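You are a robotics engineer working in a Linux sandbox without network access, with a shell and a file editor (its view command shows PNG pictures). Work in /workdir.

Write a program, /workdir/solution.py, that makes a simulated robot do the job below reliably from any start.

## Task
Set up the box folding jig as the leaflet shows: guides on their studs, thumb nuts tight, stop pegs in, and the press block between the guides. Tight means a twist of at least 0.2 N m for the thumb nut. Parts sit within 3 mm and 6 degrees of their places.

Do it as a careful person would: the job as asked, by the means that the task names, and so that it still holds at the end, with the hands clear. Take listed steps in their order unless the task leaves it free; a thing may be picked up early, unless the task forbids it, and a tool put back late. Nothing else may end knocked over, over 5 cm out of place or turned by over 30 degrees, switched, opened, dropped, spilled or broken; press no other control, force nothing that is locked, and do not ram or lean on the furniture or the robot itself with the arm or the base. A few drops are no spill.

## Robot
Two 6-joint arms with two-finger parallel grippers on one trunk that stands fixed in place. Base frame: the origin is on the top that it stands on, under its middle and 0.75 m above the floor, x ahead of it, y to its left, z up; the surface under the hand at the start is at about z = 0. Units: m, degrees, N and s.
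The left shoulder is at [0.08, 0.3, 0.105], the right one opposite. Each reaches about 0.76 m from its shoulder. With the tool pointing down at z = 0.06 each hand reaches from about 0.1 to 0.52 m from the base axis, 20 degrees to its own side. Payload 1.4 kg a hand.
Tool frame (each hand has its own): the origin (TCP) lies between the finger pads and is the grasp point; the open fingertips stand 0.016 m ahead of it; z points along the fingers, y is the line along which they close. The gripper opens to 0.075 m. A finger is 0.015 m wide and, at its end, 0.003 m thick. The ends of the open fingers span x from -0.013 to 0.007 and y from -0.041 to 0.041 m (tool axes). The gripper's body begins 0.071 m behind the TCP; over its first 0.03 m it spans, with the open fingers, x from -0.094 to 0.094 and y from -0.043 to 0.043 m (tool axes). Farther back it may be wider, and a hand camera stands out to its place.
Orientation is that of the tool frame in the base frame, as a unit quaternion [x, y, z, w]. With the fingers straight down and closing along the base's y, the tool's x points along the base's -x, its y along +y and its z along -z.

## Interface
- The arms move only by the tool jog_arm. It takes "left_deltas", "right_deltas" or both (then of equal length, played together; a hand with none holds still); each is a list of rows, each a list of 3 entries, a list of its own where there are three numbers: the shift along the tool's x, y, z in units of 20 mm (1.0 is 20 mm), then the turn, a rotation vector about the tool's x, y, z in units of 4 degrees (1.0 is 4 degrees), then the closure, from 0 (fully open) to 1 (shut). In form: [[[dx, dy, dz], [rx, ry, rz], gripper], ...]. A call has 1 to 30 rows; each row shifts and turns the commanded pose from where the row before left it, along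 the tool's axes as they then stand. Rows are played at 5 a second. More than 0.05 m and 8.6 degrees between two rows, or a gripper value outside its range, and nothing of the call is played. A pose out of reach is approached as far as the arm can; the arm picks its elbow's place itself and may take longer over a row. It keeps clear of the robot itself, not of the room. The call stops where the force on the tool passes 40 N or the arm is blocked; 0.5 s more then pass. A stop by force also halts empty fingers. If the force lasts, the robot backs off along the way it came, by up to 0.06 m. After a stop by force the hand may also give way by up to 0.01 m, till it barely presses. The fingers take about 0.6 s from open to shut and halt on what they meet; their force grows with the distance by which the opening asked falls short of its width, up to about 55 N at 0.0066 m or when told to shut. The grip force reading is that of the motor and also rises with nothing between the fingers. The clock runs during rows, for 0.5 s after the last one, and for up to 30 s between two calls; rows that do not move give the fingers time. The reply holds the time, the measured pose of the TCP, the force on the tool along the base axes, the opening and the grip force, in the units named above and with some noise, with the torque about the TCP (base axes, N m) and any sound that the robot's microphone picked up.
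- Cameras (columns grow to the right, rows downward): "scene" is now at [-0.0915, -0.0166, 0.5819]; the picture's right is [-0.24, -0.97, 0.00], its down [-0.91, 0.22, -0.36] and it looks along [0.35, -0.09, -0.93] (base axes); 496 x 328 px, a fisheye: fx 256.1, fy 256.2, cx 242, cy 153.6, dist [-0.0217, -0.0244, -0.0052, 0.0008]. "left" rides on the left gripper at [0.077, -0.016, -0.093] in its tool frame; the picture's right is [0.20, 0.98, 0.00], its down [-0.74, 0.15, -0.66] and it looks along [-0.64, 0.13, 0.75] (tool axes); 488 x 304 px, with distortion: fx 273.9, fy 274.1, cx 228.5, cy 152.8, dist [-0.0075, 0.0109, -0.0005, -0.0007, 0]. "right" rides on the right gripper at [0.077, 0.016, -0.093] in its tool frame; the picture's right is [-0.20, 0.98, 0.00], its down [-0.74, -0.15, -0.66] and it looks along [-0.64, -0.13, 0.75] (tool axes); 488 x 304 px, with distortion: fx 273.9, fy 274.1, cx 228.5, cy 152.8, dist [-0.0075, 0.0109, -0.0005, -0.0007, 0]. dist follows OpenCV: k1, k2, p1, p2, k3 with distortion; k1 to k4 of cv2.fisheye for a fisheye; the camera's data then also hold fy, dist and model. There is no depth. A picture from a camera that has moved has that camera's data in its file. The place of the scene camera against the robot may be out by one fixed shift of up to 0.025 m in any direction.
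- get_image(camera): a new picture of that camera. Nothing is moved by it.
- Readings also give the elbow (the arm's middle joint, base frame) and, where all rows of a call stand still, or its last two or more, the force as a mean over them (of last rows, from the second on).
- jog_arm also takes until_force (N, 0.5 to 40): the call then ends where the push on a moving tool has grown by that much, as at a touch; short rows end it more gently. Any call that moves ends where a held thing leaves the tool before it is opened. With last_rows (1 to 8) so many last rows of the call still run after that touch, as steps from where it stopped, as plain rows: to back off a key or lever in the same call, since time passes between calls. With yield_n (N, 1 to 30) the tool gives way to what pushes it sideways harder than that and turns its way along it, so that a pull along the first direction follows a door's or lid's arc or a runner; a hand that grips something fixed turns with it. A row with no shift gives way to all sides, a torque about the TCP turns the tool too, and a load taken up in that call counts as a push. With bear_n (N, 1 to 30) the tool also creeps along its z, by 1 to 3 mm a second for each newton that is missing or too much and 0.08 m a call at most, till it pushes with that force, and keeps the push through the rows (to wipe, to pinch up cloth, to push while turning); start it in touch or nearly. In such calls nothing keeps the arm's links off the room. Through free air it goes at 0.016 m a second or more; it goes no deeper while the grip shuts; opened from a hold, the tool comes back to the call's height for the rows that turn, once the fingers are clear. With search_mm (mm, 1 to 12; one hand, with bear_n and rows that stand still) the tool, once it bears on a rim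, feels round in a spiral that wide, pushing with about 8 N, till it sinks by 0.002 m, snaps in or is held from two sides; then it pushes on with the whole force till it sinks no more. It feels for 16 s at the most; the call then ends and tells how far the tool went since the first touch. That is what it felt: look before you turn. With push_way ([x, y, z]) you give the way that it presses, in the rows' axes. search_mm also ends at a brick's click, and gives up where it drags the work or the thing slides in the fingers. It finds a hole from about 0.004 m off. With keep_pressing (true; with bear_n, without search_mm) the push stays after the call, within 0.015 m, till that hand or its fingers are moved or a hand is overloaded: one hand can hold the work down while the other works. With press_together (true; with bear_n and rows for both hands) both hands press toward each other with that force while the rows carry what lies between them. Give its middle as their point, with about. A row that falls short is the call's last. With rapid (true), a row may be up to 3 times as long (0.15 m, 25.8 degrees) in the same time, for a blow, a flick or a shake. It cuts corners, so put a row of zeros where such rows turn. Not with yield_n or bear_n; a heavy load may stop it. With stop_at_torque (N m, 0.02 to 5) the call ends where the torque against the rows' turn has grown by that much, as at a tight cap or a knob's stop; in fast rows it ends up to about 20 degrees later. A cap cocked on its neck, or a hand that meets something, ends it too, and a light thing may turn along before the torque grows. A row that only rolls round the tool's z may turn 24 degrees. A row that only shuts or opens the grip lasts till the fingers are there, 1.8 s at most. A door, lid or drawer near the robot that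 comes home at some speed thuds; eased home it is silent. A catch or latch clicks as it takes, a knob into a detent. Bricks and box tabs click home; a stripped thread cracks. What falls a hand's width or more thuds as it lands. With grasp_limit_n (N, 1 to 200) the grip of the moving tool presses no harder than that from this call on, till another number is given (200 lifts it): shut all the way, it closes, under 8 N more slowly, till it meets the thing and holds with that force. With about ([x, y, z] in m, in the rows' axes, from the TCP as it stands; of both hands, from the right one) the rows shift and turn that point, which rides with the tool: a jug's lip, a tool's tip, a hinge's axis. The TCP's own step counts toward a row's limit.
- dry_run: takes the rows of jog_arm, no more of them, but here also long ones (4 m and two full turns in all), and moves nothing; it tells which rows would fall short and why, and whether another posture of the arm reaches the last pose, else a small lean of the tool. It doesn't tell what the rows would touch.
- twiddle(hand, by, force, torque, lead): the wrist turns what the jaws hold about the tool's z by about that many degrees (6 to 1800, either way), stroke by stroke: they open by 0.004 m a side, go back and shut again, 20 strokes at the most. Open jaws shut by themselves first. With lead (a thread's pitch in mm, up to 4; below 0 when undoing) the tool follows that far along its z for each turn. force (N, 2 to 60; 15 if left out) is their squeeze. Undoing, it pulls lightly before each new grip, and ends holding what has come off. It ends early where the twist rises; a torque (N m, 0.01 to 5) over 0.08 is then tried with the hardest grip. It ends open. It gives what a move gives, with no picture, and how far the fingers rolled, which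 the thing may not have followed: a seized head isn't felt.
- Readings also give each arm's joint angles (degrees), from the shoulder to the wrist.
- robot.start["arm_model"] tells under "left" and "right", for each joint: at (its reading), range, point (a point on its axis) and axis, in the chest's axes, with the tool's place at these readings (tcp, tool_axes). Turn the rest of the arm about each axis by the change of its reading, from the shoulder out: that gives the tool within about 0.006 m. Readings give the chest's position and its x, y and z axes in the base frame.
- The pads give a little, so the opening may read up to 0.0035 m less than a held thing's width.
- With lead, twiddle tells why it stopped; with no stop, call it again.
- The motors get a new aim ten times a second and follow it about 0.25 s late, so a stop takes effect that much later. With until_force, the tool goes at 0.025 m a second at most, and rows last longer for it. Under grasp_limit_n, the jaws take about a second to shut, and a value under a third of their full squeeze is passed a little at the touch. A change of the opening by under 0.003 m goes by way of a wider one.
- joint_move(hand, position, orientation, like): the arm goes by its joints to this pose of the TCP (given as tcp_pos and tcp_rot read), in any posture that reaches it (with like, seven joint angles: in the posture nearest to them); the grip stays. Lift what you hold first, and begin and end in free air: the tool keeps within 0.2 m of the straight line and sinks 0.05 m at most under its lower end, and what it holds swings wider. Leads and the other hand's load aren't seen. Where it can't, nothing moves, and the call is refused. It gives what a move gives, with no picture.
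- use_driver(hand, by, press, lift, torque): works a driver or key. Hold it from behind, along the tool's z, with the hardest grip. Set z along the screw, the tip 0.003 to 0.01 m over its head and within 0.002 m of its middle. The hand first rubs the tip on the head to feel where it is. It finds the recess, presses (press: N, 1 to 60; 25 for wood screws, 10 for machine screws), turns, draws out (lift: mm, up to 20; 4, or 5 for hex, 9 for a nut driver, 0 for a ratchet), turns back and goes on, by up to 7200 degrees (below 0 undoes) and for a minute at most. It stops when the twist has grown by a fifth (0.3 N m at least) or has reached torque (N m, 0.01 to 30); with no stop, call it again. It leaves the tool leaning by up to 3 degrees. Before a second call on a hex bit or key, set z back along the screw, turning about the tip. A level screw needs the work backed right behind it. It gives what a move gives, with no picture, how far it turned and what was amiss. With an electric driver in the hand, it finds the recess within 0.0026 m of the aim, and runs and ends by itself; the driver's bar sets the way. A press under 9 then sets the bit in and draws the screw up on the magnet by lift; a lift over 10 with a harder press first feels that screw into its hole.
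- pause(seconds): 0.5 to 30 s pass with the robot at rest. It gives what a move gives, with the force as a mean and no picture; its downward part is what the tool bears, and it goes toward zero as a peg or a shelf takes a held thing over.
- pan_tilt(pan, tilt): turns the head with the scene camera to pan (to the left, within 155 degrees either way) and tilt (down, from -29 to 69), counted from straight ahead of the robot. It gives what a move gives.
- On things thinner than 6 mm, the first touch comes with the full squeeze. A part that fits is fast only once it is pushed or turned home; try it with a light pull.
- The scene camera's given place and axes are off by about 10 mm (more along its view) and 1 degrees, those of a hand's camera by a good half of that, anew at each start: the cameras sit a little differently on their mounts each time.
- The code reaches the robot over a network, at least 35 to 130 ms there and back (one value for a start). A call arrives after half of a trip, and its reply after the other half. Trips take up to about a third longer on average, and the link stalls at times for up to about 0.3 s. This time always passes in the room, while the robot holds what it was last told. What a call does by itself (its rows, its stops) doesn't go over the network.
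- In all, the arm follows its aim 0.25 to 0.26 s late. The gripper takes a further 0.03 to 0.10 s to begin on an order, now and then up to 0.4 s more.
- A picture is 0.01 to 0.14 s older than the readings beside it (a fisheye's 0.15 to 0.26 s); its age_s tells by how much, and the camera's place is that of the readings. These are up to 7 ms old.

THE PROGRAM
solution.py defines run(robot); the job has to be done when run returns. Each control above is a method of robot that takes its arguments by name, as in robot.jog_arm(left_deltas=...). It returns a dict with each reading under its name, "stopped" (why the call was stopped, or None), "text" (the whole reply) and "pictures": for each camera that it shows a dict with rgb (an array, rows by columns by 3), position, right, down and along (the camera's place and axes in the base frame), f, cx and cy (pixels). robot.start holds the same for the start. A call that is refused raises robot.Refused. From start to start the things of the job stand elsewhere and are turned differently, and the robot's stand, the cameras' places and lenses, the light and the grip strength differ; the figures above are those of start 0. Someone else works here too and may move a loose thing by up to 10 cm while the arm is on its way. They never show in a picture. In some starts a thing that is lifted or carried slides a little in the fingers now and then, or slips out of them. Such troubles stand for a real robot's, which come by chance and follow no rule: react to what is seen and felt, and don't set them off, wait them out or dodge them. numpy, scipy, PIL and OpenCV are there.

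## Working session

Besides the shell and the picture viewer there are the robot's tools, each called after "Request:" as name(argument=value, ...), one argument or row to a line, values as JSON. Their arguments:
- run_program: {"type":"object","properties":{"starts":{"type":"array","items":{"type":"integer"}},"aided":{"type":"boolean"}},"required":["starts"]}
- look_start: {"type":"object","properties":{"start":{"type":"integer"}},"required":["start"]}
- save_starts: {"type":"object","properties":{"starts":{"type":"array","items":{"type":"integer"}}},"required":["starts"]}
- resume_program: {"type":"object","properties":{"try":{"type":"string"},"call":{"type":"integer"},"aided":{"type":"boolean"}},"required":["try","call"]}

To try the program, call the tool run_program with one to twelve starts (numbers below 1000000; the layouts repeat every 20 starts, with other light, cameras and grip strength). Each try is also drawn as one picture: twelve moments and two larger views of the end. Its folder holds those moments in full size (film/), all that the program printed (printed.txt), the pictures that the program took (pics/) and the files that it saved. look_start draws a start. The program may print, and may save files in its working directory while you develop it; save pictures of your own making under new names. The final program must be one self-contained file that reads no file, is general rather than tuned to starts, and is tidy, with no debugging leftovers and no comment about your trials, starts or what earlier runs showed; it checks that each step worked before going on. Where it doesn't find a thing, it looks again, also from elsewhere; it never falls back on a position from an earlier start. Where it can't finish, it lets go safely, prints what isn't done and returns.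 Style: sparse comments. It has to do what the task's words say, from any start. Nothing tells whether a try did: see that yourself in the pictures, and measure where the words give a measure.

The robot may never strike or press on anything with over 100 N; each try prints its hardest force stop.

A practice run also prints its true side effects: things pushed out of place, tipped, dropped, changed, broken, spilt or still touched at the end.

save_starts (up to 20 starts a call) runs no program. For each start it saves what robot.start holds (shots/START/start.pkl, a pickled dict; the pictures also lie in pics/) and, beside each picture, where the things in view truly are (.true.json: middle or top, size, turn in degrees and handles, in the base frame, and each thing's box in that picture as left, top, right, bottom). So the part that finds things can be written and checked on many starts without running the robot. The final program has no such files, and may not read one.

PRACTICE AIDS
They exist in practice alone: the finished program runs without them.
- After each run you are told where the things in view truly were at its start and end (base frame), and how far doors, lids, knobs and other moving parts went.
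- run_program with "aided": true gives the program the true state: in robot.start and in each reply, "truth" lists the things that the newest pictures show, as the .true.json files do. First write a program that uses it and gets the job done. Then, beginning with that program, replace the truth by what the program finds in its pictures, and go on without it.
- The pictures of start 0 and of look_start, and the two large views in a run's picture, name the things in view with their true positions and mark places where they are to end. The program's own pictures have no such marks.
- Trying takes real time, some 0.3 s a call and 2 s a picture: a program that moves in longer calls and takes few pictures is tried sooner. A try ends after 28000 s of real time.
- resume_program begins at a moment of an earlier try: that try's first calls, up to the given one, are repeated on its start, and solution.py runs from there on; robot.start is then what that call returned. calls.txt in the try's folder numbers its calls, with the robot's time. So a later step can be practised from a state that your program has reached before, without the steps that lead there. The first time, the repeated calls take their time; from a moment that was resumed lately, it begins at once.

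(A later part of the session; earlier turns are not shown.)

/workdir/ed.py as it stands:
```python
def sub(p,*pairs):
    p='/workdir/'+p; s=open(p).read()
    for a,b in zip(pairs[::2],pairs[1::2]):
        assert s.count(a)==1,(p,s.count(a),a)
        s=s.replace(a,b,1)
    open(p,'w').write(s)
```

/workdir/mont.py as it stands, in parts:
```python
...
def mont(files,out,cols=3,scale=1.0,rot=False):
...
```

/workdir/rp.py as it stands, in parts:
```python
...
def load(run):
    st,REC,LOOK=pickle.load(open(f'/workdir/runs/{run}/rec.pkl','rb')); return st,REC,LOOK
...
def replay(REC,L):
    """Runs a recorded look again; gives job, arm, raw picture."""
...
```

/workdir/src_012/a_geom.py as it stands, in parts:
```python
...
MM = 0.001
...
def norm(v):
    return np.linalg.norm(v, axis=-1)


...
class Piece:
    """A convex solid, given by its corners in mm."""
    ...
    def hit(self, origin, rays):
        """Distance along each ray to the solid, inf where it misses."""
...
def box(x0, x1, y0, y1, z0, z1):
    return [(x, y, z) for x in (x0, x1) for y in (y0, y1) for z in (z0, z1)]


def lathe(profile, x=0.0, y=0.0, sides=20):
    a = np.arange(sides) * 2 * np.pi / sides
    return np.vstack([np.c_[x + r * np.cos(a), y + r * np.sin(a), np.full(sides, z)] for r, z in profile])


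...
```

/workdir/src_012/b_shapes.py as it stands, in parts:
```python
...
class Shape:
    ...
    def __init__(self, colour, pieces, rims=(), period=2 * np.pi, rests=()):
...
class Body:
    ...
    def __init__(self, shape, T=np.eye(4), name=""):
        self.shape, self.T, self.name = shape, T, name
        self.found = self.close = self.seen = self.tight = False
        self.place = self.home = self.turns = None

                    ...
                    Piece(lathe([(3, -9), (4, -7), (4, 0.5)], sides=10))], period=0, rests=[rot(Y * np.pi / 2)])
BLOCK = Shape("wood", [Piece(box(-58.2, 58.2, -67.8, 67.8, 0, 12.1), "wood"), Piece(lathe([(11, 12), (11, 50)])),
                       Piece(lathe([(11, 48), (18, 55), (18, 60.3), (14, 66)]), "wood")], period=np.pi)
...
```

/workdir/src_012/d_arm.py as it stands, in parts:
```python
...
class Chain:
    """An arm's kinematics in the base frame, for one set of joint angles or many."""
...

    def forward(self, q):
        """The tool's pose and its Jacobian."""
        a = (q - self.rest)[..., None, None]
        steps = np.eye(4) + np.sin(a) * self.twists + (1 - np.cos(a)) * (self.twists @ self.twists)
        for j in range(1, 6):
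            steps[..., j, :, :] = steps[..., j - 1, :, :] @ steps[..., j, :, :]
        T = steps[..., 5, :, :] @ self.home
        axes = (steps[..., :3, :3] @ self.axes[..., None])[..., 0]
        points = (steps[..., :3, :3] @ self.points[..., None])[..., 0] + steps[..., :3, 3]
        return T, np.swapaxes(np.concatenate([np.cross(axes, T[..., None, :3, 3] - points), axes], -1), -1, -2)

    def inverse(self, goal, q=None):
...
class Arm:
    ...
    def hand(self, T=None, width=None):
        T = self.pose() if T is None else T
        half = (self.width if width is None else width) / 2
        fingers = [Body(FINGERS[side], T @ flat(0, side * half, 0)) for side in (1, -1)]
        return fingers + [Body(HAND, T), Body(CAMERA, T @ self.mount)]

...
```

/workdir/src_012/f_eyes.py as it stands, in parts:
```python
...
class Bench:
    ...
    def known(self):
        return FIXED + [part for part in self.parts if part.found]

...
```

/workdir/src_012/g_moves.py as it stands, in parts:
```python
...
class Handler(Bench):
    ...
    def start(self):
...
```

```bash
cd /workdir && cat rp.py a_.py fake.py sl.sh; cat feas.py; ls runs
```

```text
"""Offline replay of recorded looks."""
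import sys; sys.path.insert(0,'/workdir')
from harness import *
import harness
from mont import mont
def load(run):
    st,REC,LOOK=pickle.load(open(f'/workdir/runs/{run}/rec.pkl','rb')); return st,REC,LOOK
def pic(REC,n,first=0):
    return list(REC[n-1-first][2]['pictures'].values())[0]
def maps(p,which=('yellow','wood','dark')):
    v=View(p); return np.dstack([v.maps[k] for k in which[::-1]])*255
class Rb:
    start={}; Refused=Exception
    def __init__(s,o): s.o=o
    def get_image(s,camera): return s.o
def jobat(REC,L,first=0):
    n,side,pk,a,k,q,VT=L
    j=Job(Rb(REC[n-1-first][2])); restore(j,pickle.loads(pk)); return j,j.arms[side=='right']
def ov(j,view,raw,bodies,tag='',k=1.5):
    im=cv2.resize(np.ascontiguousarray(raw[:,:,::-1]),None,fx=k,fy=k,interpolation=cv2.INTER_CUBIC)
    bodies=[b for b in bodies if sees(view,b)]
    for b in bodies:
        pts,px,nr,rim=visible_outline(view,b,bodies,3.0)
        if len(px):
            m=find_edges(view,b.shape.colour,px,nr,rim,3)
            for p,mm in zip(px,m): cv2.circle(im,tuple(np.round(((p+0.5)*k-0.5)*16).astype(int)),int(8*k),(0,255,0) if abs(mm)<1 else (0,0,255) if np.isnan(mm) else (255,0,255),-1,cv2.LINE_AA,4)
    cv2.putText(im,tag,(4,18),0,0.6,(255,0,255),2); return im
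def commands(st,REC,side):
    """Per jog call of a side: n, commanded poses (base), reading."""
    chain=Chain(st['arm_model'][side],np.array(st['chest position'])); out=[]; T=None
    for n,(name,k,o) in enumerate(REC,1):
        if name in('get_image',): continue
        R=frame(Rotation.from_quat(o[side+'_tcp_rot']).as_matrix(),o[side+'_tcp_pos'])
        q=chain.inverse(R,np.radians(o[side+'_joint angles'])[chain.real])[0]
        if name=='joint_move' and k['hand']==side: T=frame(Rotation.from_quat(k['orientation']).as_matrix(),k['position'])
        if name=='jog_arm' and side+'_deltas' in k:
            Ts=[]
            for s,t,c in k[side+'_deltas']:
                T=T@frame(rot(np.array(t)*4*DEG),np.array(s)*0.02); Ts.append(T)
            out.append((n,np.array(Ts),q,o,k))
            if o['stopped']: T=R
    return chain,out
def replay(REC,L):
    """Runs a recorded look again; gives job, arm, raw picture."""
    j,a=jobat(REC,L); n,side,pk,args,k,q,VT=L
    args=tuple({j.parts[i]:c for i,c in x.items()} if isinstance(x,dict) else x for x in args)
    k={x:(j.parts[y] if x=='sought' and y is not None else y) for x,y in k.items()}
    if a.held: a.held.T=a.pose()@a.grip
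    try: harness._look(j,a,*args,**k)
    except Lost: print('lost')
    return j,a,pic(REC,n)['rgb']
def crop(j,a,raw,part,tag,k=4,w=45,h=50):
    im=ov(j,j.view,(255*(raw/255.)**0.7).astype(np.uint8),j.known()+a.hand()[:2],'',k); x,y=((j.view.project(part.centre)[0]+60)*k).astype(int)
    im=np.pad(im,((60*k,60*k),(60*k,60*k),(0,0)))[y-h*k:y+h*k,x-w*k:x+w*k].copy()
    cv2.putText(im,tag+' %s'%j.tally.get(part),(3,16),0,0.6,(255,0,255),2); return im
from rp import *
ims=[]
for run in ('012_start0','012_start2','012_start6','012_start12','012_start14','012_start8'):
    st,REC,LOOK=load(run); P=[x for x in st['truth'] if x['name']=='jig plate'][0]['centre']
    for L in LOOK[-8:]:
        j,a,raw=replay(REC,L); b=j.parts[4]
        t=[x for x in REC[L[0]-1][2]['truth'] if 'block' in x['name']]
        if not t or b not in j.tally: continue
        tc=np.array(t[0]['centre'])-[P[0],P[1],0]
        print(run[-2:],L[0],'held' if a.held else '    ','est',b.centre*1000,'true',tc*1000,'d',(b.centre-tc)*1000,'tilt',np.degrees(rotvec(b.T[:3,:3]@rot(-Z*heading(b.T))))[:2],t[0]['tilt'],'cam',(j.view.T[:3,3]*1000).round(0),j.tally[b])
        if run[-1] in '06' and L in (LOOK[-1],LOOK[-3]): ims.append(ov(j,j.view,raw,j.known()+a.hand()[:2],run+' %d'%L[0]))
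print(t[0])
mont(ims,'/tmp/m.png',2)
"""A crude offline stand-in for the robot, to catch logic errors."""
import sys,pickle,json,os
sys.path.insert(0,'/workdir/src')
from d_arm import *
COL=dict(grey=(200,198,195),steel=(135,135,140),green=(35,85,60),blue=(35,75,150),yellow=(200,150,30),red=(180,40,40),wood=(190,140,85),dark=(50,48,48),white=(215,213,210),table=(170,120,70),paper=(200,200,190))
class Fake:
    class Refused(Exception): pass
    def __init__(s,k,seed=0,events=None):
        s.rng=r=np.random.default_rng(seed+k); d=s.d=pickle.load(open(f'/workdir/shots/{k}/start.pkl','rb')); s.t=0.; s.n=0; s.events=events
        tr=json.load(open(f'/workdir/shots/{k}/pics/000_scene.true.json'))['things']+json.load(open(f'/workdir/shots/{k}/pics/000_left.true.json'))['things']
        P=np.array([x for x in tr if x['name']=='jig plate'][0]['centre']); s.base=flat(-P[0],-P[1],0); s.parts=[]
        for x in {tuple(x['centre']):x for x in tr}.values():
            n=x['name']; sh=GUIDES[n.split()[0]] if 'guide' in n else NUT if 'nut' in n else PEG if 'peg' in n else BLOCK if 'block' in n else None
            if sh: s.parts.append(Body(sh,resting(sh,rot(Z*(x['yaw']-90)*DEG)@rot(Y*x['tilt']*DEG),*(x['centre']-P)[:2]),n))
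        if sum(p.shape is GUIDES['yellow'] for p in s.parts)<2: s.parts.append(Body(GUIDES['yellow'],resting(GUIDES['yellow'],rot(Z*-173*DEG),-0.057,0.312),'yellow guide'))
        s.A={}
        for h in ('left','right'):
            a=s.A[h]=type('A',(),{})(); a.c=Chain(d['arm_model'][h],np.array([0,0,0.105])); a.off=r.normal(0,1,6)*np.radians([1,1,1,3,2,2]); a.base=moved(s.base,r.normal(0,1,6)*[.01,.01,.003,.003,.003,.01])
            a.cmd=frame(Rotation.from_quat(d[h+'_tcp_rot']).as_matrix(),d[h+'_tcp_pos']); a.q=a.c.inverse(a.cmd)[0]; a.w=0.075; a.held=None; a.M0=inv(a.cmd)@View(d['pictures'][h]).T
            a.M=moved(a.M0,r.normal(0,1,6)*[.005,.003,.005,.004,.004,.004]); a.hi=np.radians([.45,1.45,1,1.45,1.2,.85])*r.uniform(.8,1.1,6); a.lo=-a.hi*[1,1.4,1,1,1,1]; a.tz=0
        s.scene=pickle.load(open('/workdir/shots/7/start.pkl','rb'))['pictures']['scene']
        s.start={**d,**s.reply(),"truth":tr}
    def tool(s,a): return a.base@a.c.forward(a.q+a.off)[0]
    def reply(s,stopped=None,text=''):
        s.n+=1; s.t+=0.6; o=dict(stopped=stopped,text=text,time_s=s.t)
        for h,a in s.A.items():
            T=a.c.forward(a.q)[0]; o.update({h+'_tcp_pos':np.round(T[:3,3],4),h+'_tcp_rot':np.round(Rotation.from_matrix(T[:3,:3]).as_quat(),3),h+'_joint angles':np.insert(np.degrees(a.q),2,0),h+'_width':a.w,h+'_wrist_force':[0,0,0],h+'_torque':[0,0,a.tz],h+'_grip_force':0})
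        if s.events: s.events(s)
        return o
    def floor(s,b):
        x,y=b.T[:2,3]; low=apply(b.T,b.shape.points)[:,2].min(); g=ground(*b.centre[:2])
        stud=min(np.hypot(x-a*MM,y-c*MM) for a,c,_ in STUDS.values()); hole=min(np.hypot(x-a*MM,y-c*MM) for a,c in list(PEG_HOLES.values())+[(-115,-227),(-115,-293)])
        if b.shape is NUT and stud<0.012: return max(0.028,0.034-getattr(b,'run',0)) if stud<0.0015 or b.T[2,3]<0.039 else 0.041
        if b.shape is PEG and hole<(0.0015 if b.T[2,3]>0.027 else 0.006) and b.T[2,2]>0.9: return 0.02
        if b.shape in GUIDES.values() and 0.0015<stud<0.012 and b.T[2,3]>0.037: return 0.041
        return g+b.T[2,3]-low
    def drop(s,a):
        b,a.held=a.held,None; R=min([rot(np.cross(b.T[:3,:3]@r[2],Z)) for r in b.shape.rests],key=lambda R:norm(rotvec(R))) if b.shape is not PEG or b.T[2,2]>0.9 else rot(np.cross(b.T[:3,2],unit(b.T[:3,2]*[1,1,0])))
        b.T=frame(R@b.T[:3,:3],b.T[:3,3]); b.T[2,3]=s.floor(b); a.tz=0
        v=min([np.array(v[:2])*MM for v in [*STUDS.values(),*PEG_HOLES.values(),*HOLDER_HOLES]],key=lambda v:norm(v-b.T[:2,3]))
        if norm(v-b.T[:2,3])<0.006 and b.T[2,3]<0.036: b.T[:2,3]=v
    def step(s,a,g):
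        qc,ok=a.c.inverse(a.cmd,a.q); bad=not ok or np.any(qc<a.c.limits[:,0]) or np.any(qc>a.c.limits[:,1])
        q=np.clip(a.q,qc-a.hi,qc-a.lo); a.q=q+(q!=a.q)*s.rng.normal(0,1,6)*np.radians([.06,.15,.15,.15,.08,.1]); s.t+=0.2; w=0.075*(1-g)
        if a.held:
            b=a.held; y0=heading(b.T)
            for _ in range(200):
                b.T=s.tool(a)@a.grip
                if b.shape is NUT and abs(b.T[2,3]-s.floor(b))<0.002 and 0.026<b.T[2,3]<0.037 and _==0: b.run=getattr(b,'run',0)-wrap(heading(b.T)-y0)/(2*np.pi)*0.001; a.tz=0.07+0.45*(b.run>0.006)
                if b.T[2,3]>=s.floor(b)-1e-4: break
                a.q[1]-=0.03*DEG
            if w>a.w+0.004: s.drop(a)
            else: return bad
        T=s.tool(a)
        for b in s.parts:
            p=apply(inv(T)@b.T,np.vstack([b.shape.skin,(b.shape.skin+np.roll(b.shape.skin,40,0))/2])) if b.shape not in GUIDES.values() else apply(inv(T)@b.T,np.mgrid[-52:-38:2.7,-20:20:2,9:24:2].reshape(3,-1).T*MM)
            p=p[(np.abs(p[:,0])<0.007)&(p[:,2]<0.0127)&(p[:,2]>-0.015)&(np.abs(p[:,1])<a.w/2+0.002)]
            if len(p) and w<np.ptp(p[:,1]):
                a.held=b; a.grip=flat(0,-(p[:,1].max()+p[:,1].min())/2,0)@inv(T)@b.T; w=np.ptp(p[:,1])-0.002
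        a.w=w
        return bad
    def jog_arm(s,left_deltas=None,right_deltas=None,rapid=False,**k):
        for h,rows in (('left',left_deltas),('right',right_deltas)):
            a=s.A[h]; assert len(rows or [])<=30
            for d,r,g in rows or []:
                assert norm(d)*0.02<=0.05*(1+2*rapid) and norm(r)*4<=8.6*(1+2*rapid) and 0<=g<=1,(d,r,g)
                a.cmd=a.cmd@frame(rot(np.array(r)*4*DEG),np.array(d)*0.02)
                if s.step(a,g): return s.reply(None,'out of reach')
        return s.reply()
    def joint_move(s,hand,position,orientation,like=None):
        a=s.A[hand]; a.cmd=frame(Rotation.from_quat(orientation).as_matrix(),position); s.step(a,1-a.w/0.075); return s.reply()
    def twiddle(s,**k): return s.reply()
    def pause(s,seconds): return s.reply()
    def pan_tilt(s,pan,tilt): return s.reply()
    def get_image(s,camera):
        pic=dict(s.scene if camera=='scene' else s.d['pictures'][camera]); v=View(pic); s.n+=1
        if camera=='scene': v.T=moved(s.base@v.T,np.array([.008,-.01,.005,.01,-.01,.01]))
        else:
            a=s.A[camera]; T=a.c.forward(a.q)[0]@a.M0; pic.update(position=T[:3,3],right=T[:3,0],down=T[:3,1],along=T[:3,2]); v.T=s.tool(a)@a.M
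        B=FIXED+[TABLE,LEAFLET]+s.parts+[Body(FINGERS[k],s.tool(a)@flat(0,k*a.w/2,0)) for a in s.A.values() for k in (1,-1)]
        px=np.mgrid[:v.size[1],:v.size[0]][::-1].reshape(2,-1).T.astype(float); B=[b for b in B if sees(v,b)]
        i,dep=cast(v,B,px); im=np.array([COL[b.shape.colour] for b in B]+[(150,150,150)],float)[i]
        W=v.T[:3,3]+v.rays(px)*np.minimum(dep,9)[:,None]
        for k,b in enumerate(B):
            for ring,_ in b.shape.rims:
                j=np.flatnonzero(i==k); im[j[norm(apply(inv(b.T),W[j])-ring.mean(0))<norm(ring[0]-ring.mean(0))]]*=0.4
        im=cv2.GaussianBlur((im.reshape(*v.size[::-1],3)/255)**2.2,(0,0),0.7)**(1/2.2)*255
        pic['rgb']=np.clip(im+s.rng.normal(0,2,im.shape),0,255).astype(np.uint8)
        return dict(pictures={camera:pic})
if __name__=='__main__':
    import importlib.util
    sp=importlib.util.spec_from_file_location('sol',sys.argv[2] if len(sys.argv)>2 else '/workdir/solution.py'); m=importlib.util.module_from_spec(sp); sp.loader.exec_module(m)
    os.makedirs('/tmp/fk'+sys.argv[1],exist_ok=True); os.chdir('/tmp/fk'+sys.argv[1]); os.system('rm -f *')
    f=Fake(int(sys.argv[1])); m.run(f)
    for p in f.parts: print(p.name,np.round(p.T[:3,3]*1000,1),round(np.degrees(heading(p.T))),round(p.T[2,2],3))
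#!/bin/bash
# sl.sh RUN FROM TO [pattern]
awk -F'[][ ]' -v a=$2 -v b=$3 '$2>=a && $2<=b' /workdir/runs/$1/log.txt | grep -E "${4:-.}" | sed -E 's/ [0-9]+s r[0-9]+\]/]/; s/(look (left|right)) \[[^]]*\]/\1/' | cut -c1-${W:-170}
"""Offline: can the planner serve random tumbled parts?"""
from harness import *
import h_job
h_job.log=lambda *a:None
d=pickle.load(open('/workdir/shots/7/start.pkl','rb'))
def world(P,upto):
    j=Job(None); j.arms=[Arm(None,s,d,flat(-P[0],-P[1],0)) for s in('left','right')]
    free=list(j.parts)
    for pl in PLACES[:upto]:
        p=next(p for p in free if p.shape is pl.shape); free.remove(p); p.T=pl.T if p.shape is not NUT else shifted(pl.T,-Z*0.006); p.home=p.T; p.place=pl; p.found=True
    at={GUIDES['blue']:[(68,211),(68,308)],GUIDES['yellow']:[(-57,209),(-57,312)],NUT:[(-48,y) for y in(-187,-239,-291,-343)],PEG:list(HOLDER_HOLES),BLOCK:[(70,-260)]}
    for p in free:
        x,y=at[p.shape].pop(); p.T=resting(p.shape,rot(Z*np.pi),x*MM,y*MM); p.found=True
    return j,free
if __name__=='__main__':
    rng=np.random.default_rng(int(sys.argv[2])); kind=sys.argv[1]
    if kind=='plain':
        for P in ((.365,.055),(.315,.105),(.365,.005),(.365,.105),(.315,.005),(.375,-.005)):
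            out=[]
            for k,pl in enumerate(PLACES):
                j,free=world(P,k); w=j.plan(pl,[p for p in free if p.shape is pl.shape])
                out.append('NONE' if not w else w[1].side[0]+'%.0f'%(22*w[2].cost**.5)+('' if w[4] is pl else '*'))
                if pl.shape is NUT:
                    j,free=world(P,k+1); n=j.occupant(pl); W=Winder(j.arms,n,j.obstacles(n)); out[-1]+='/%s%.0f:%d'%(W.arm.side[0],22*W.grip.cost**.5,6*(len(W.yaws)-1))
            print(P,*out)
        sys.exit()
    for t in range(int(sys.argv[3])):
        P=[(.365,.055),(.365,.055),(.365,.055),(.315,.105),(.365,.005)][rng.integers(5)]
        k={'peg':rng.integers(8,10),'side':rng.integers(4,8),'flip':rng.integers(4,8),'nut':rng.integers(4,8),'guide':rng.integers(0,4)}[kind]
        j,free=world(P,k); pl=PLACES[k]; p=next(p for p in free if p.shape is pl.shape)
        rest=p.shape.rests[{'peg':1,'side':1,'flip':2,'nut':0,'guide':0}[kind]]
        while True:
            x,y=rng.uniform(-.15,.15),rng.uniform(-.3,.14)+0.15*(kind=='guide'); yaw=rng.uniform(0,360); p.T=resting(p.shape,rot(Z*yaw*DEG)@rest,x,y)
            if np.ptp([ground(*q[:2]) for q in apply(p.T,p.shape.points)])==0 and clearance([p],[b for b in j.obstacles(p) if b not in(BOARD,PLATE,TABLE)])>0: break
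        t0=time.time(); w=j.plan(pl,[p])
        print(P,pl.name,'at %.0f %.0f yaw %.0f gap %.0f'%(x*1000,y*1000,yaw,1000*clearance([p],[b for b in j.obstacles(p) if b not in(BOARD,TABLE) and (b is not PLATE or p.centre[2]<0.025)])),'NONE' if not w else (w[1].side,w[4].name,round(w[2].cost,1)),'%.1fs'%(time.time()-t0),flush=True)
002_start1
003_start15
004_start7
005_start7
006_start13
006_start7
007_start13
007_start7
008_start1
008_start12
008_start3
008_start7
009_start1
009_start12
009_start3
009_start7
010_start4
010_start7
011_start12
011_start14
011_start16
011_start3
011_start5
011_start7
012_start0
012_start10
012_start11
012_start12
012_start14
012_start16
012_start17
012_start18
012_start2
012_start6
012_start8
012_start9
013_start0
013_start1
```

```bash
cd /workdir && export OMP_NUM_THREADS=1 OPENBLAS_NUM_THREADS=1 && python a_.py 2>&1 | cut -c1-220; python - <<'E'
import json
for k in (0,3,12):
    t=json.load(open(f'/workdir/shots/{k}/pics/000_scene.true.json'))['things']
    for x in t:
        if 'block' in x['name'] or 'plate' in x['name'] or 'mat' in x['name']: print(k,x)
E
```

```text
t0 425      est [  70.45 -260.61   41.09] true [  70. -260.   41.] d [ 0.45 -0.61  0.09] tilt [-0.1  -0.35] 0 cam [ -48. -242.  163.] [np.int64(152), np.int64(145)]
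t0 427      est [  70.69 -260.56   41.24] true [  70. -260.   41.] d [ 0.69 -0.56  0.24] tilt [-0.12 -0.11] 0 cam [ -48. -243.  128.] [np.int64(207), np.int64(176)]
t0 430 held est [ -4.28   1.97 110.14] true [ -5.   2. 111.] d [ 0.72 -0.03 -0.86] tilt [ 0.45 -0.12] 0 cam [-123.   19.  197.] [np.int64(206), np.int64(185)]
t0 433 held est [ -2.34  -1.18 100.47] true [ -3.  -1. 101.] d [ 0.66 -0.18 -0.53] tilt [-0.6   0.48] 1 cam [-120.   19.  189.] [np.int64(208), np.int64(184)]
t0 436 held est [  0.62   0.02 100.82] true [  0.   0. 101.] d [ 0.62  0.02 -0.18] tilt [-0.5  -0.25] 0 cam [-118.   20.  188.] [np.int64(208), np.int64(186)]
t0 440 held est [-0.55  0.25 58.65] true [-2.  0. 58.] d [1.45 0.25 0.65] tilt [-0.4   0.66] 1 cam [-118.   20.  147.] [np.int64(201), np.int64(159)]
t0 446      est [ 0.41 -1.66 51.35] true [-2. -1. 53.] d [ 2.41 -0.66 -1.65] tilt [0.03 0.08] 0 cam [-118.   20.  172.] [np.int64(157), np.int64(138)]
t0 447      est [ 0.1  -1.55 51.62] true [-2. -1. 53.] d [ 2.1  -0.55 -1.38] tilt [-0.05  0.12] 0 cam [-118.   20.  172.] [np.int64(159), np.int64(147)]
t2 420      est [  71.44 -260.65   40.7 ] true [  70. -260.   41.] d [ 1.44 -0.65 -0.3 ] tilt [-0.22 -0.32] 0 cam [ -46. -251.  153.] [np.int64(146), np.int64(130)]
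t2 423      est [  71.53 -260.61   40.91] true [  70. -260.   41.] d [ 1.53 -0.61 -0.09] tilt [-0.07 -0.03] 0 cam [ -45. -249.  121.] [np.int64(198), np.int64(166)]
t2 425      est [  71.77 -260.71   41.04] true [  70. -260.   41.] d [ 1.77 -0.71  0.04] tilt [-0.04  0.02] 0 cam [ -41. -249.  121.] [np.int64(199), np.int64(172)]
t2 428 held est [ -5.03   1.63 112.31] true [ -8.   3. 112.] d [ 2.97 -1.37  0.31] tilt [-0.09  0.45] 1 cam [-117.   12.  193.] [np.int64(188), np.int64(169)]
t2 431 held est [-1.79  1.7  97.23] true [-3.  2. 98.] d [ 1.21 -0.3  -0.77] tilt [-0.68  0.31] 1 cam [-114.   13.  179.] [np.int64(190), np.int64(167)]
t2 435 held est [-0.76 -0.83 54.32] true [-3. -1. 55.] d [ 2.24  0.17 -0.68] tilt [-0.24  1.13] 1 cam [-113.   12.  137.] [np.int64(185), np.int64(152)]
t2 440      est [ 0.31 -1.48 51.54] true [-2. -1. 53.] d [ 2.31 -0.48 -1.46] tilt [0.18 0.21] 0 cam [-111.   13.  166.] [np.int64(144), np.int64(119)]
t2 441      est [-0.37 -1.35 52.05] true [-2. -1. 53.] d [ 1.63 -0.35 -0.95] tilt [0.11 0.23] 0 cam [-111.   13.  166.] [np.int64(146), np.int64(129)]
t6 442      est [  70.47 -260.79   41.27] true [  70. -260.   41.] d [ 0.47 -0.79  0.27] tilt [ 0.32 -0.04] 0 cam [ 93. -38. 167.] [np.int64(96), np.int64(87)]
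t6 445      est [  70.7  -260.79   40.84] true [  70. -260.   41.] d [ 0.7  -0.79 -0.16] tilt [-0.16 -0.23] 0 cam [ -28. -243.  167.] [np.int64(137), np.int64(131)]
t6 447      est [  70.39 -260.9    40.94] true [  70. -260.   41.] d [ 0.39 -0.9  -0.06] tilt [ 0.03 -0.17] 0 cam [ -28. -244.  131.] [np.int64(169), np.int64(146)]
t6 450 held est [ -2.89   4.35 112.15] true [ -4.   4. 113.] d [ 1.11  0.35 -0.85] tilt [ 0.52 -0.23] 1 cam [-102.   18.  203.] [np.int64(182), np.int64(164)]
t6 453 held est [-0.06  0.12 96.98] true [-1.  1. 97.] d [ 0.94 -0.88 -0.02] tilt [-0.02  0.27] 1 cam [-98.  17. 188.] [np.int64(181), np.int64(159)]
t6 457 held est [ 0.2  -0.28 56.63] true [-1.  0. 57.] d [ 1.2  -0.28 -0.37] tilt [-0.67  0.88] 1 cam [-97.  17. 149.] [np.int64(178), np.int64(142)]
t6 460      est [ 0.74 -0.78 51.42] true [-1. -1. 53.] d [ 1.74  0.22 -1.58] tilt [-0.05  0.28] 0 cam [-97.  17. 177.] [np.int64(135), np.int64(117)]
t6 461      est [ 0.46 -0.68 51.82] true [-1. -1. 53.] d [ 1.46  0.32 -1.18] tilt [-0.04  0.3 ] 0 cam [-97.  17. 177.] [np.int64(139), np.int64(127)]
12 463      est [  70.18 -261.21   40.98] true [  70. -260.   41.] d [ 0.18 -1.21 -0.02] tilt [-0.04  0.01] 0 cam [   8. -128.  136.] [np.int64(36), np.int64(32)]
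12 466      est [  69.64 -261.02   41.08] true [  70. -260.   41.] d [-0.36 -1.02  0.08] tilt [ 0.06 -0.19] 0 cam [ -24. -239.  158.] [np.int64(148), np.int64(140)]
12 469      est [  69.83 -260.62   40.99] true [  70. -260.   41.] d [-0.17 -0.62 -0.01] tilt [-0.08 -0.15] 0 cam [ -24. -238.  128.] [np.int64(171), np.int64(151)]
12 472 held est [ -2.95   1.55 110.66] true [ -4.   2. 112.] d [ 1.05 -0.45 -1.34] tilt [-0.53  0.65] 1 cam [-96.  24. 199.] [np.int64(184), np.int64(166)]
12 475 held est [ 0.11  0.15 96.19] true [-1.  0. 97.] d [ 1.11  0.15 -0.81] tilt [-0.55  0.5 ] 1 cam [-93.  24. 185.] [np.int64(185), np.int64(166)]
12 479 held est [ 0.43 -0.86 60.93] true [-1. -1. 62.] d [ 1.43  0.14 -1.07] tilt [-0.24  0.39] 0 cam [-93.  23. 149.] [np.int64(176), np.int64(155)]
12 483      est [-0.73 -0.49 52.13] true [-2.  0. 53.] d [ 1.27 -0.49 -0.87] tilt [0.03 0.22] 0 cam [-93.  24. 171.] [np.int64(140), np.int64(121)]
12 484      est [-0.92 -0.43 52.33] true [-2.  0. 53.] d [ 1.08 -0.43 -0.67] tilt [0.01 0.21] 0 cam [-93.  24. 172.] [np.int64(140), np.int64(125)]
14 397      est [  71.55 -261.57   40.68] true [  70. -260.   41.] d [ 1.55 -1.57 -0.32] tilt [ 0.36 -0.  ] 0 cam [ -59. -243.  101.] [np.int64(206), np.int64(172)]
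14 400 held est [ -3.73   4.89 110.46] true [ -7.   6. 111.] d [ 3.27 -1.11 -0.54] tilt [-0.09  0.95] 1 cam [-134.   22.  173.] [np.int64(200), np.int64(179)]
14 403 held est [-1.88  0.41 93.09] true [-3.  1. 93.] d [ 1.12 -0.59  0.09] tilt [-0.86  0.34] 1 cam [-132.   18.  155.] [np.int64(205), np.int64(178)]
14 407 held est [-1.53  2.06 57.32] true [-3.  3. 58.] d [ 1.47 -0.94 -0.68] tilt [-0.31  0.53] 1 cam [-131.   18.  120.] [np.int64(196), np.int64(151)]
14 411 held est [ 1.35 -0.99 58.1 ] true [ 0.  0. 59.] d [ 1.35 -0.99 -0.9 ] tilt [-1.01 -0.02] 1 cam [-130.   16.  119.] [np.int64(202), np.int64(164)]
14 415 held est [-0.51  0.52 57.  ] true [-2.  1. 58.] d [ 1.49 -0.48 -1.  ] tilt [-0.63  0.37] 1 cam [-130.   17.  119.] [np.int64(203), np.int64(166)]
14 419      est [-0.09 -0.   52.06] true [-2.  0. 53.] d [ 1.91 -0.   -0.94] tilt [0.08 0.19] 0 cam [-128.   20.  148.] [np.int64(141), np.int64(122)]
14 420      est [-0.37  0.17 52.18] true [-2.  0. 53.] d [ 1.63  0.17 -0.82] tilt [0.07 0.13] 0 cam [-128.   20.  148.] [np.int64(142), np.int64(126)]
t8 429      est [  70.59 -260.42   41.03] true [  70. -260.   41.] d [ 0.59 -0.42  0.03] tilt [-0.22 -0.18] 0 cam [ -45. -249.  171.] [np.int64(140), np.int64(135)]
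t8 431      est [  70.27 -260.75   41.06] true [  70. -260.   41.] d [ 0.27 -0.75  0.06] tilt [ 0.06 -0.03] 0 cam [ -44. -247.  139.] [np.int64(172), np.int64(158)]
t8 434 held est [ -4.04   3.83 114.81] true [ -5.   3. 116.] d [ 0.96  0.83 -1.19] tilt [ 0.96 -1.07] 1 cam [-121.   13.  212.] [np.int64(175), np.int64(157)]
t8 436 held est [ -0.36  -1.06 101.05] true [ -1.  -1. 102.] d [ 0.64 -0.06 -0.95] tilt [0.15 0.55] 0 cam [-114.   12.  201.] [np.int64(177), np.int64(160)]
t8 440 held est [ 2.23 -1.15 53.24] true [ 1. -1. 54.] d [ 1.23 -0.15 -0.76] tilt [-0.67  0.48] 1 cam [-112.   13.  153.] [np.int64(176), np.int64(152)]
t8 444 held est [ 0.54 -0.09 52.95] true [-1.  0. 54.] d [ 1.54 -0.09 -1.05] tilt [-0.39  0.99] 1 cam [-113.   14.  154.] [np.int64(174), np.int64(148)]
t8 450      est [ 0.88 -0.43 51.12] true [-2.  0. 53.] d [ 2.88 -0.43 -1.88] tilt [-0.03  0.36] 0 cam [-113.   14.  185.] [np.int64(136), np.int64(126)]
t8 451      est [ 0.4  -0.4  51.62] true [-2.  0. 53.] d [ 2.4  -0.4  -1.38] tilt [0.03 0.33] 0 cam [-113.   14.  186.] [np.int64(137), np.int64(125)]
{'name': 'wooden press block', 'centre': [0.363, 0.055, 0.053], 'size': [0.137, 0.119, 0.066], 'yaw': -89.0, 'tilt': 0, 'foot_top_z': [0.02, 0.086]}
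0 {'name': 'wooden press block', 'centre': [0.435, -0.205, 0.041], 'size': [0.137, 0.119, 0.066], 'yaw': -90.0, 'tilt': 0, 'foot_top_z': [0.008, 0.074], 'box': [234, 28, 287, 64]}
0 {'name': 'jig plate', 'centre': [0.365, 0.055, 0.025], 'size': [0.287, 0.269, 0.033], 'yaw': -90.0, 'tilt': 0, 'foot_top_z': [0.008, 0.041], 'box': [125, 36, 237, 131]}
3 {'name': 'wooden press block', 'centre': [0.385, -0.155, 0.041], 'size': [0.137, 0.119, 0.066], 'yaw': -90.0, 'tilt': 0, 'foot_top_z': [0.008, 0.074], 'box': [306, 220, 360, 268]}
3 {'name': 'jig plate', 'centre': [0.315, 0.105, 0.025], 'size': [0.287, 0.269, 0.033], 'yaw': -90.0, 'tilt': 0, 'foot_top_z': [0.008, 0.041], 'box': [165, 206, 294, 305]}
12 {'name': 'wooden press block', 'centre': [0.435, -0.255, 0.041], 'size': [0.137, 0.119, 0.066], 'yaw': -90.0, 'tilt': 0, 'foot_top_z': [0.008, 0.074], 'box': [243, 179, 297, 218]}
12 {'name': 'jig plate', 'centre': [0.365, 0.005, 0.025], 'size': [0.287, 0.269, 0.033], 'yaw': -90.0, 'tilt': 0, 'foot_top_z': [0.008, 0.041], 'box': [136, 187, 254, 290]}
```

```bash
cd /workdir && export OMP_NUM_THREADS=1 OPENBLAS_NUM_THREADS=1 && cat > a_.py <<'E'
from rp import *
import b_shapes
cases=[]
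for run in ('012_start0','012_start2','012_start6','012_start12','012_start14','012_start8','012_start10'):
    st,REC,LOOK=load(run); P=[x for x in st['truth'] if x['name']=='jig plate'][0]['centre']
    for L in LOOK[-8:]:
        t=[x for x in REC[L[0]-1][2]['truth'] if 'block' in x['name']]
        pl=[x for x in REC[L[0]-1][2]['truth'] if x['name']=='jig plate']
        if pl: P=pl[0]['centre']
        if t: cases.append(({L[0]-1:REC[L[0]-1]},L,np.array(t[0]['centre'])-[P[0],P[1],0]))
    del REC
pickle.dump(cases,open('/tmp/blk.pkl','wb'))
print(len(cases))
E
python a_.py; cat > b_.py <<'E'
from rp import *
cases=pickle.load(open('/tmp/blk.pkl','rb'))
def setm(hx,hy,th,knob=True,r=18):
    BLOCK.__init__("wood", [Piece(box(-hx, hx, -hy, hy, 0, th), "wood"), Piece(lathe([(11, 12), (11, 50)])),
                       Piece(lathe([(11, 48), (r, 55), (r, 60.3), (14, 66)]), "wood" if knob else None)], period=np.pi)
def test(*m):
    setm(*m); G={'table':[],'high':[],'low':[],'set':[]}; ft=[]
    for REC,L,tc in cases:
        j,a,raw=replay(REC,L); b=j.parts[4]
        if b not in j.tally or not b.seen: continue
        g='table' if tc[1]<-0.1 else 'set' if not a.held else 'high' if tc[2]>0.08 else 'low'
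        G[g].append((b.centre-tc)*1000); ft.append(j.tally[b][1]/j.tally[b][0])
    print(m,'fit %.3f'%np.mean(ft),*['%s %s'%(g,np.mean(v,0).round(1)) for g,v in G.items()],flush=True)
if __name__=='__main__':
  for m in ((58.2,67.8,12.1),(58.2,67.8,12.1,False),(59.5,68.5,12.0),(59.5,68.5,12.0,False),(59,68,12,True),(59,68,12,False)): test(*m)
E
python b_.py
```

```text
56
(58.2, 67.8, 12.1) fit 0.882 table [ 0.8 -0.6 -0.1] high [ 1.2 -0.3 -0.6] low [ 1.4 -0.2 -0.6] set [ 1.9 -0.1 -1.2]
(58.2, 67.8, 12.1, False) fit 0.940 table [ 0.8 -0.5 -0.1] high [ 1.  -0.3 -0.7] low [ 1.2 -0.2 -0.7] set [ 1.2 -0.2 -1.3]
(59.5, 68.5, 12.0) fit 0.855 table [ 1.7 -0.4 -0.7] high [ 2.4 -0.4 -1.6] low [ 2.5 -0.3 -1.7] set [ 3.  -0.1 -2.2]
(59.5, 68.5, 12.0, False) fit 0.933 table [ 1.3 -0.4 -0.8] high [ 1.6 -0.4 -1.7] low [ 1.9 -0.4 -1.6] set [ 1.5 -0.4 -2.4]
(59, 68, 12, True) fit 0.875 table [ 0.9 -0.6 -0.3] high [ 1.5 -0.3 -0.9] low [ 1.6 -0.2 -0.9] set [ 2.  -0.  -1.4]
(59, 68, 12, False) fit 0.943 table [ 0.7 -0.5 -0.3] high [ 1.  -0.3 -0.9] low [ 1.3 -0.2 -0.9] set [ 1.  -0.2 -1.6]
```

```bash
cd /workdir && export OMP_NUM_THREADS=1 OPENBLAS_NUM_THREADS=1 && python - <<'E'
from b_ import *
for m in ((58.2,67,12,False),(59,67,12,False),(58.6,67.2,12,False),(59,67,12,True),(59.5,67.5,11.5,False),(59,67.5,11,False),(58.5,67,12,True,17.5)): test(*m)
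setm(58.6,67.2,12,True)
ims=[]
for REC,L,tc in cases[5:8]+cases[-3:]:
    j,a,raw=replay(REC,L); ims.append(ov(j,j.view,raw,j.known()+a.hand()[:2],'',1.5))
mont(ims,'/tmp/m.png',2)
E
```

```text
(58.2, 67, 12, False) fit 0.941 table [-0.7 -0.7  0.7] high [-0.4 -0.1  0.6] low [-0.2  0.   0.6] set [-0.5 -0.1  0.1]
(59, 67, 12, False) fit 0.933 table [-1.4 -0.7  0.6] high [-0.2 -0.2  0.7] low [-0.6  0.1  0.5] set [-1.3 -0.1  0.1]
(58.6, 67.2, 12, False) fit 0.941 table [-0.6 -0.7  0.5] high [-0.3 -0.1  0.3] low [0.  0.  0.3] set [-0.5 -0.1 -0.2]
(59, 67, 12, True) fit 0.873 table [-1.4 -0.7  0.6] high [-0.9  0.1  0.6] low [-0.7  0.1  0.5] set [-0.5  0.2  0.3]
(59.5, 67.5, 11.5, False) fit 0.938 table [-0.9 -0.8  0.4] high [-0.2 -0.   0.3] low [-0.  -0.   0.3] set [-0.6 -0.2 -0.3]
(59, 67.5, 11, False) fit 0.945 table [-0.4 -1.   0.7] high [-0.  -0.2  0.9] low [ 0.4 -0.   0.8] set [-0.1 -0.3  0.1]
(58.5, 67, 12, True, 17.5) fit 0.879 table [-1.1 -0.8  0.7] high [-0.7 -0.   0.6] low [-0.5  0.1  0.6] set [-0.3  0.2  0.2]
```

View /tmp/m.png

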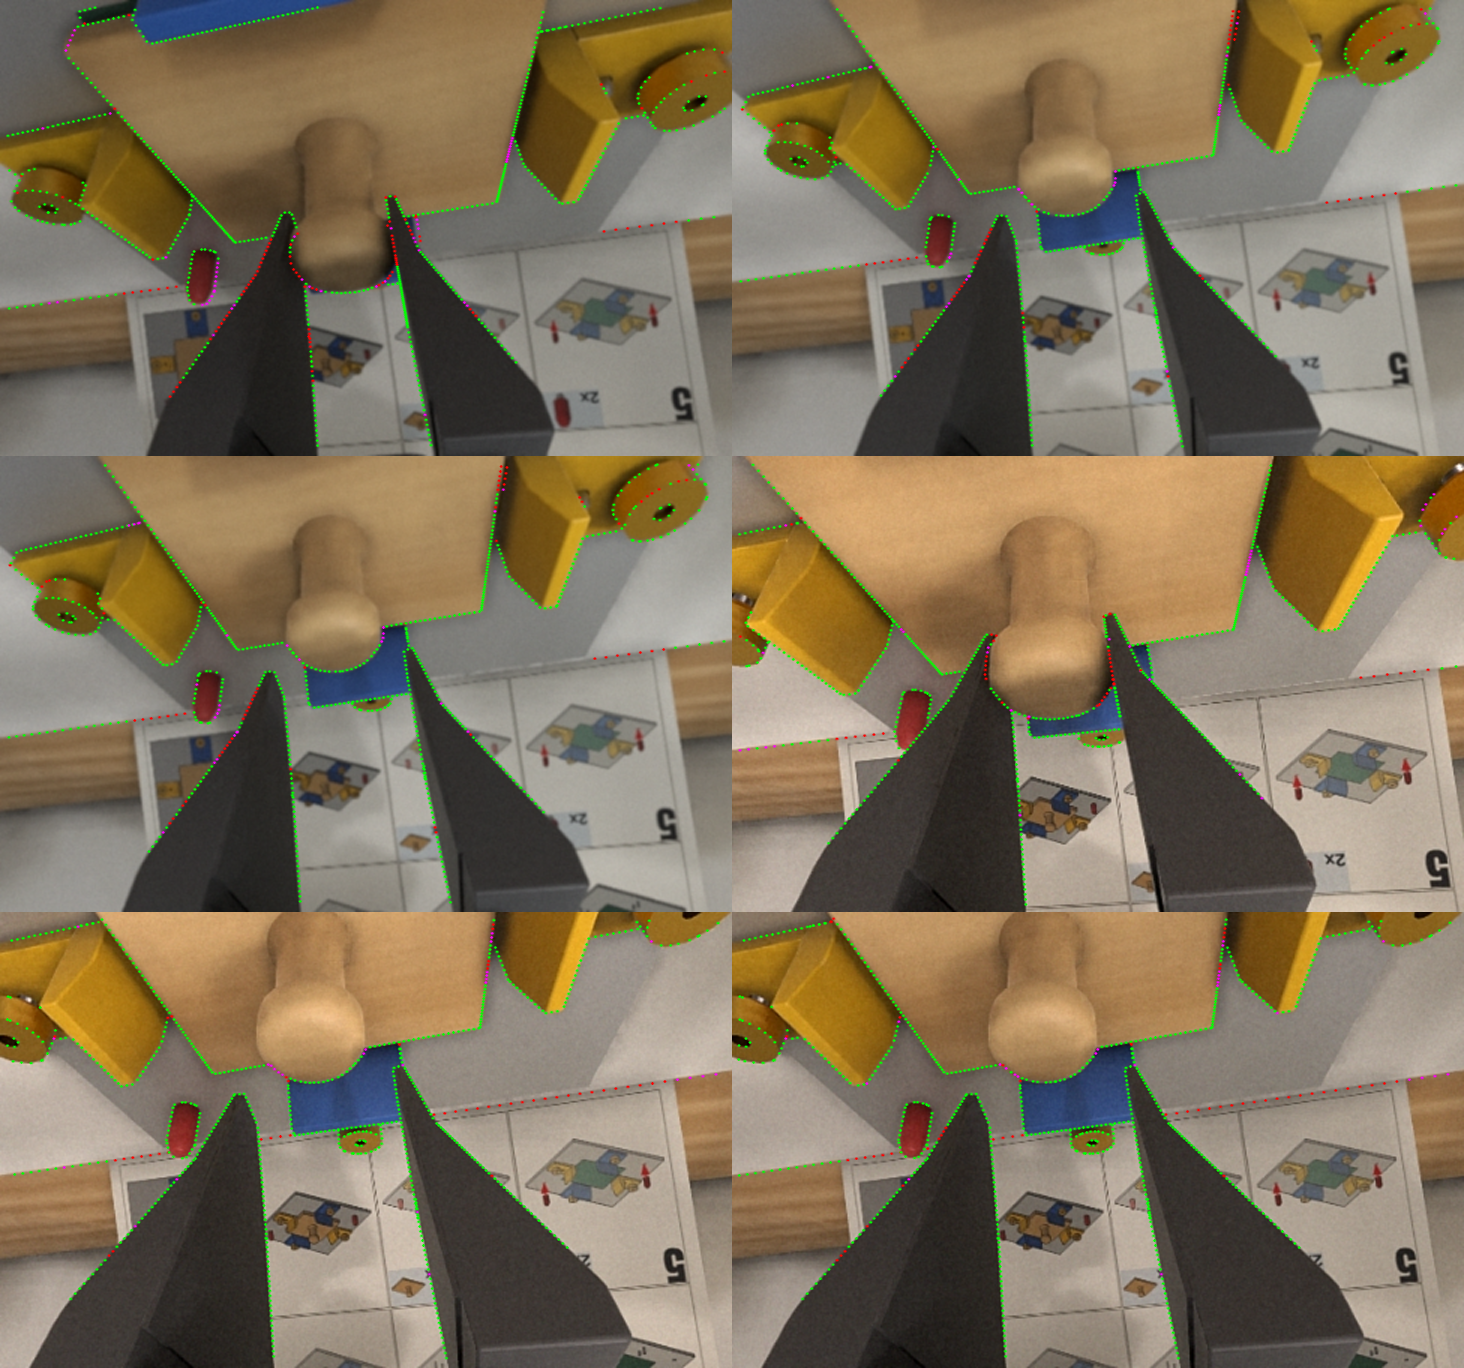

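```bash
cd /workdir && export OMP_NUM_THREADS=1 OPENBLAS_NUM_THREADS=1 && python - <<'E'
from b_ import *
for m in ((58.5,67.25,12,True),(58.3,67.2,12,True),(58.5,67.35,12,True)): test(*m)
E
python - <<'E'
import pickle,numpy as np
d=pickle.load(open('/tmp/dry.pkl','rb')); print(type(d),len(d)); print(d[0] if isinstance(d,(list,tuple)) and not hasattr(d[0],'shape') else [getattr(x,'shape',x) for x in d][:5])
E
cat solution.py; python - <<'E'
import pickle
d=pickle.load(open('/workdir/shots/7/start.pkl','rb')); print(d['arm_model']['left'])
E
```

```text
(58.5, 67.25, 12, True) fit 0.881 table [-0.6 -0.7  0.5] high [-0.2 -0.2  0.2] low [ 0.  -0.   0.2] set [ 0.3  0.1 -0.2]
(58.3, 67.2, 12, True) fit 0.880 table [-0.6 -0.7  0.5] high [-0.3 -0.1  0.3] low [-0.  -0.   0.3] set [ 0.3  0.1 -0.1]
(58.5, 67.35, 12, True) fit 0.880 table [-0.4 -0.7  0.4] high [ 0.  -0.2  0.1] low [ 0.2 -0.1  0.1] set [ 0.6  0.1 -0.4]
<class 'tuple'> 4
[(1399, 4, 4), (1399, 6), (1399,), (1399,)]
import sys; sys.path.insert(0,'/workdir')
from harness import *
def run(robot):
    k=which(robot); side='left' if k%2==0 else 'right'; rng=np.random.default_rng(k)
    a=Arm(None,side,robot.start,np.eye(4)); c=a.chain
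    o=robot.joint_move(hand=side,position=robot.start[side+'_tcp_pos'],orientation=robot.start[side+'_tcp_rot'])
    T0=frame(Rotation.from_quat(robot.start[side+'_tcp_rot']).as_matrix(),robot.start[side+'_tcp_pos'])
    out=[]; t0=time.time()
    while len(out)<700 and time.time()-t0<330:
        r,az,z=rng.uniform(0.08,0.22),rng.uniform(-50,50)*DEG,rng.uniform(0.015,0.16)
        R=rot(Z*(az+rng.uniform(-115,115)*DEG))@rot(-Y*rng.uniform(-40,40)*DEG)@DOWN
        d=np.array([np.cos(az),np.sin(az),0]); p=c.points[0]*[1,1,0]+r*d+Z*z
        T=frame(R,p); q,ok=c.inverse(T)
        if not ok or (q<c.limits[:,0]+0.03).any() or (q>c.limits[:,1]-0.03).any(): continue
        qm=q.copy(); qm[1:4]=np.radians([15,105,55])
        rows=[]; A=T0
        for B in (c.forward(qm)[0],T):
            s=inv(A)@B; A=B; rows.append([(s[:3,3]/0.02).tolist(),(rotvec(s[:3,:3])/(4*DEG)).tolist(),0.0])
        try: txt=robot.dry_run(**{side+'_deltas':rows})['text']
        except robot.Refused as e: txt='REFUSED '+str(e)
        out.append((q,T,txt))
    pickle.dump((side,robot.start['arm_model'],robot.start['chest position'],out),open('dry.pkl','wb'))
    print(len(out)); [print(x[2][:400]) for x in out[:4]]
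{'at': [0.54, 24.91, 0.0, 74.95, 79.88, 88.83, 0.94], 'range': [[-148.0, 173.0], [-88.0, 118.0], [0.0, 0.0], [2.0, 175.0], [-88.0, 88.0], [2.0, 178.0], [-118.0, 118.0]], 'point': [[0.06, 0.3, -0.0409], [0.08, 0.2998, 0.0], [0.08, 0.2998, 0.0], [0.1912, 0.2987, 0.2395], [0.4429, 0.2964, 0.2566], [0.4827, 0.296, 0.1828], [0.4433, 0.2957, 0.1473]], 'axis': [[0.0, 0.0, -1.0], [0.0094, 1.0, 0.0], [0.0, 0.0, 0.0], [0.0094, 1.0, 0.0], [0.0094, 1.0, 0.0], [0.9999, -0.0094, 0.0043], [-0.0041, 0.0204, 0.9998]], 'slides': [False, False, False, False, False, False, False], 'tcp': [0.3999, 0.2927, 0.0161], 'tool_axes': [[-1.0, -0.0071, -0.004], [-0.007, 0.9998, -0.0204], [0.0041, -0.0204, -0.9998]]}
```

```bash
cd /workdir && export OMP_NUM_THREADS=1 OPENBLAS_NUM_THREADS=1 && python - <<'E'
from ed import sub
sub('src/b_shapes.py','box(-58.2, 58.2, -67.8, 67.8, 0, 12.1)','box(-58.5, 58.5, -67.25, 67.25, 0, 12)')
sub('src/d_arm.py','''    def forward(self, q):
        """The tool's pose and its Jacobian."""
        a = (q - self.rest)[..., None, None]
        steps = np.eye(4) + np.sin(a) * self.twists + (1 - np.cos(a)) * (self.twists @ self.twists)
        for j in range(1, 6):
            steps[..., j, :, :] = steps[..., j - 1, :, :] @ steps[..., j, :, :]
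        T = steps[..., 5, :, :] @ self.home
        axes = (steps[..., :3, :3] @ self.axes[..., None])[..., 0]
        points = (steps[..., :3, :3] @ self.points[..., None])[..., 0] + steps[..., :3, 3]
        return T, np.swapaxes(np.concatenate([np.cross(axes, T[..., None, :3, 3] - points), axes], -1), -1, -2)
''','''    def joints(self, q):
        """The tool's pose, and a point and the axis of each joint."""
        a = (q - self.rest)[..., None, None]
        steps = np.eye(4) + np.sin(a) * self.twists + (1 - np.cos(a)) * (self.twists @ self.twists)
        for j in range(1, 6):
            steps[..., j, :, :] = steps[..., j - 1, :, :] @ steps[..., j, :, :]
        points = (steps[..., :3, :3] @ self.points[..., None])[..., 0] + steps[..., :3, 3]
        return steps[..., 5, :, :] @ self.home, points, (steps[..., :3, :3] @ self.axes[..., None])[..., 0]

    def forward(self, q):
        """The tool's pose and its Jacobian."""
        T, points, axes = self.joints(q)
        return T, np.swapaxes(np.concatenate([np.cross(axes, T[..., None, :3, 3] - points), axes], -1), -1, -2)

    def gap(self, q):
        """About how far the hand keeps from the arm's own base and upper arm."""
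        T, points, _ = self.joints(q)
        camera, palm = T[..., :3, :] @ (0.053, 0, -0.153, 1), T[..., :3, :] @ (-0.015, 0, -0.064, 1)
        shoulder, upper = points[..., 1, :], points[..., 2, :] - points[..., 1, :]
        share = np.clip(((camera - shoulder) * upper).sum(-1) / norm(upper) ** 2, 0.19, 1)[..., None]
        back = shoulder + 2 * (points[..., 0, :] - shoulder) * (1, 1, 0)
        return np.minimum(norm(camera - shoulder - share * upper) - 0.102, norm(palm - back) - 0.15)
''')
E
python - <<'E'
from harness import *
for r in ('013_start0','013_start1'):
    side,model,chest,out=pickle.load(open(f'runs/{r}/dry.pkl','rb')); c=Chain(model[side],np.array(chest))
    q=np.array([o[0] for o in out]); hit=np.array(['meet' in o[2] for o in out]); g=c.gap(q)
    for m in (-10,0,5,10,15,20,30): print(side,m,'hit total',hit.sum(),'missed',(hit&(g>m*MM)).sum(),'false',(~hit&(g<=m*MM)).sum())
    for i in np.flatnonzero(hit&(g>8*MM)): print(np.degrees(q[i]).round(0),round(g[i]*1000),out[i][1][:3,3].round(2))
E
```

```text
left -10 hit total 169 missed 42 false 14
left 0 hit total 169 missed 6 false 36
left 5 hit total 169 missed 3 false 65
left 10 hit total 169 missed 2 false 101
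left 15 hit total 169 missed 2 false 140
left 20 hit total 169 missed 1 false 167
left 30 hit total 169 missed 0 false 236
[-86.  -8. 145.  59.  56.  62.] 28 [0.19 0.41 0.05]
[ 58. -25. 148.  56.  86. -80.] 17 [0.16 0.2  0.02]
right -10 hit total 170 missed 40 false 15
right 0 hit total 170 missed 5 false 34
right 5 hit total 170 missed 4 false 62
right 10 hit total 170 missed 3 false 85
right 15 hit total 170 missed 2 false 117
right 20 hit total 170 missed 0 false 148
right 30 hit total 170 missed 0 false 214
[ 77. -20. 146.  59. 104. -70.] 17 [ 0.17 -0.19  0.04]
[-68. -17. 143.  58.  85.  45.] 15 [ 0.15 -0.4   0.03]
[-79.   1. 128.  85.  77.  19.] 12 [ 0.13 -0.38  0.09]
```

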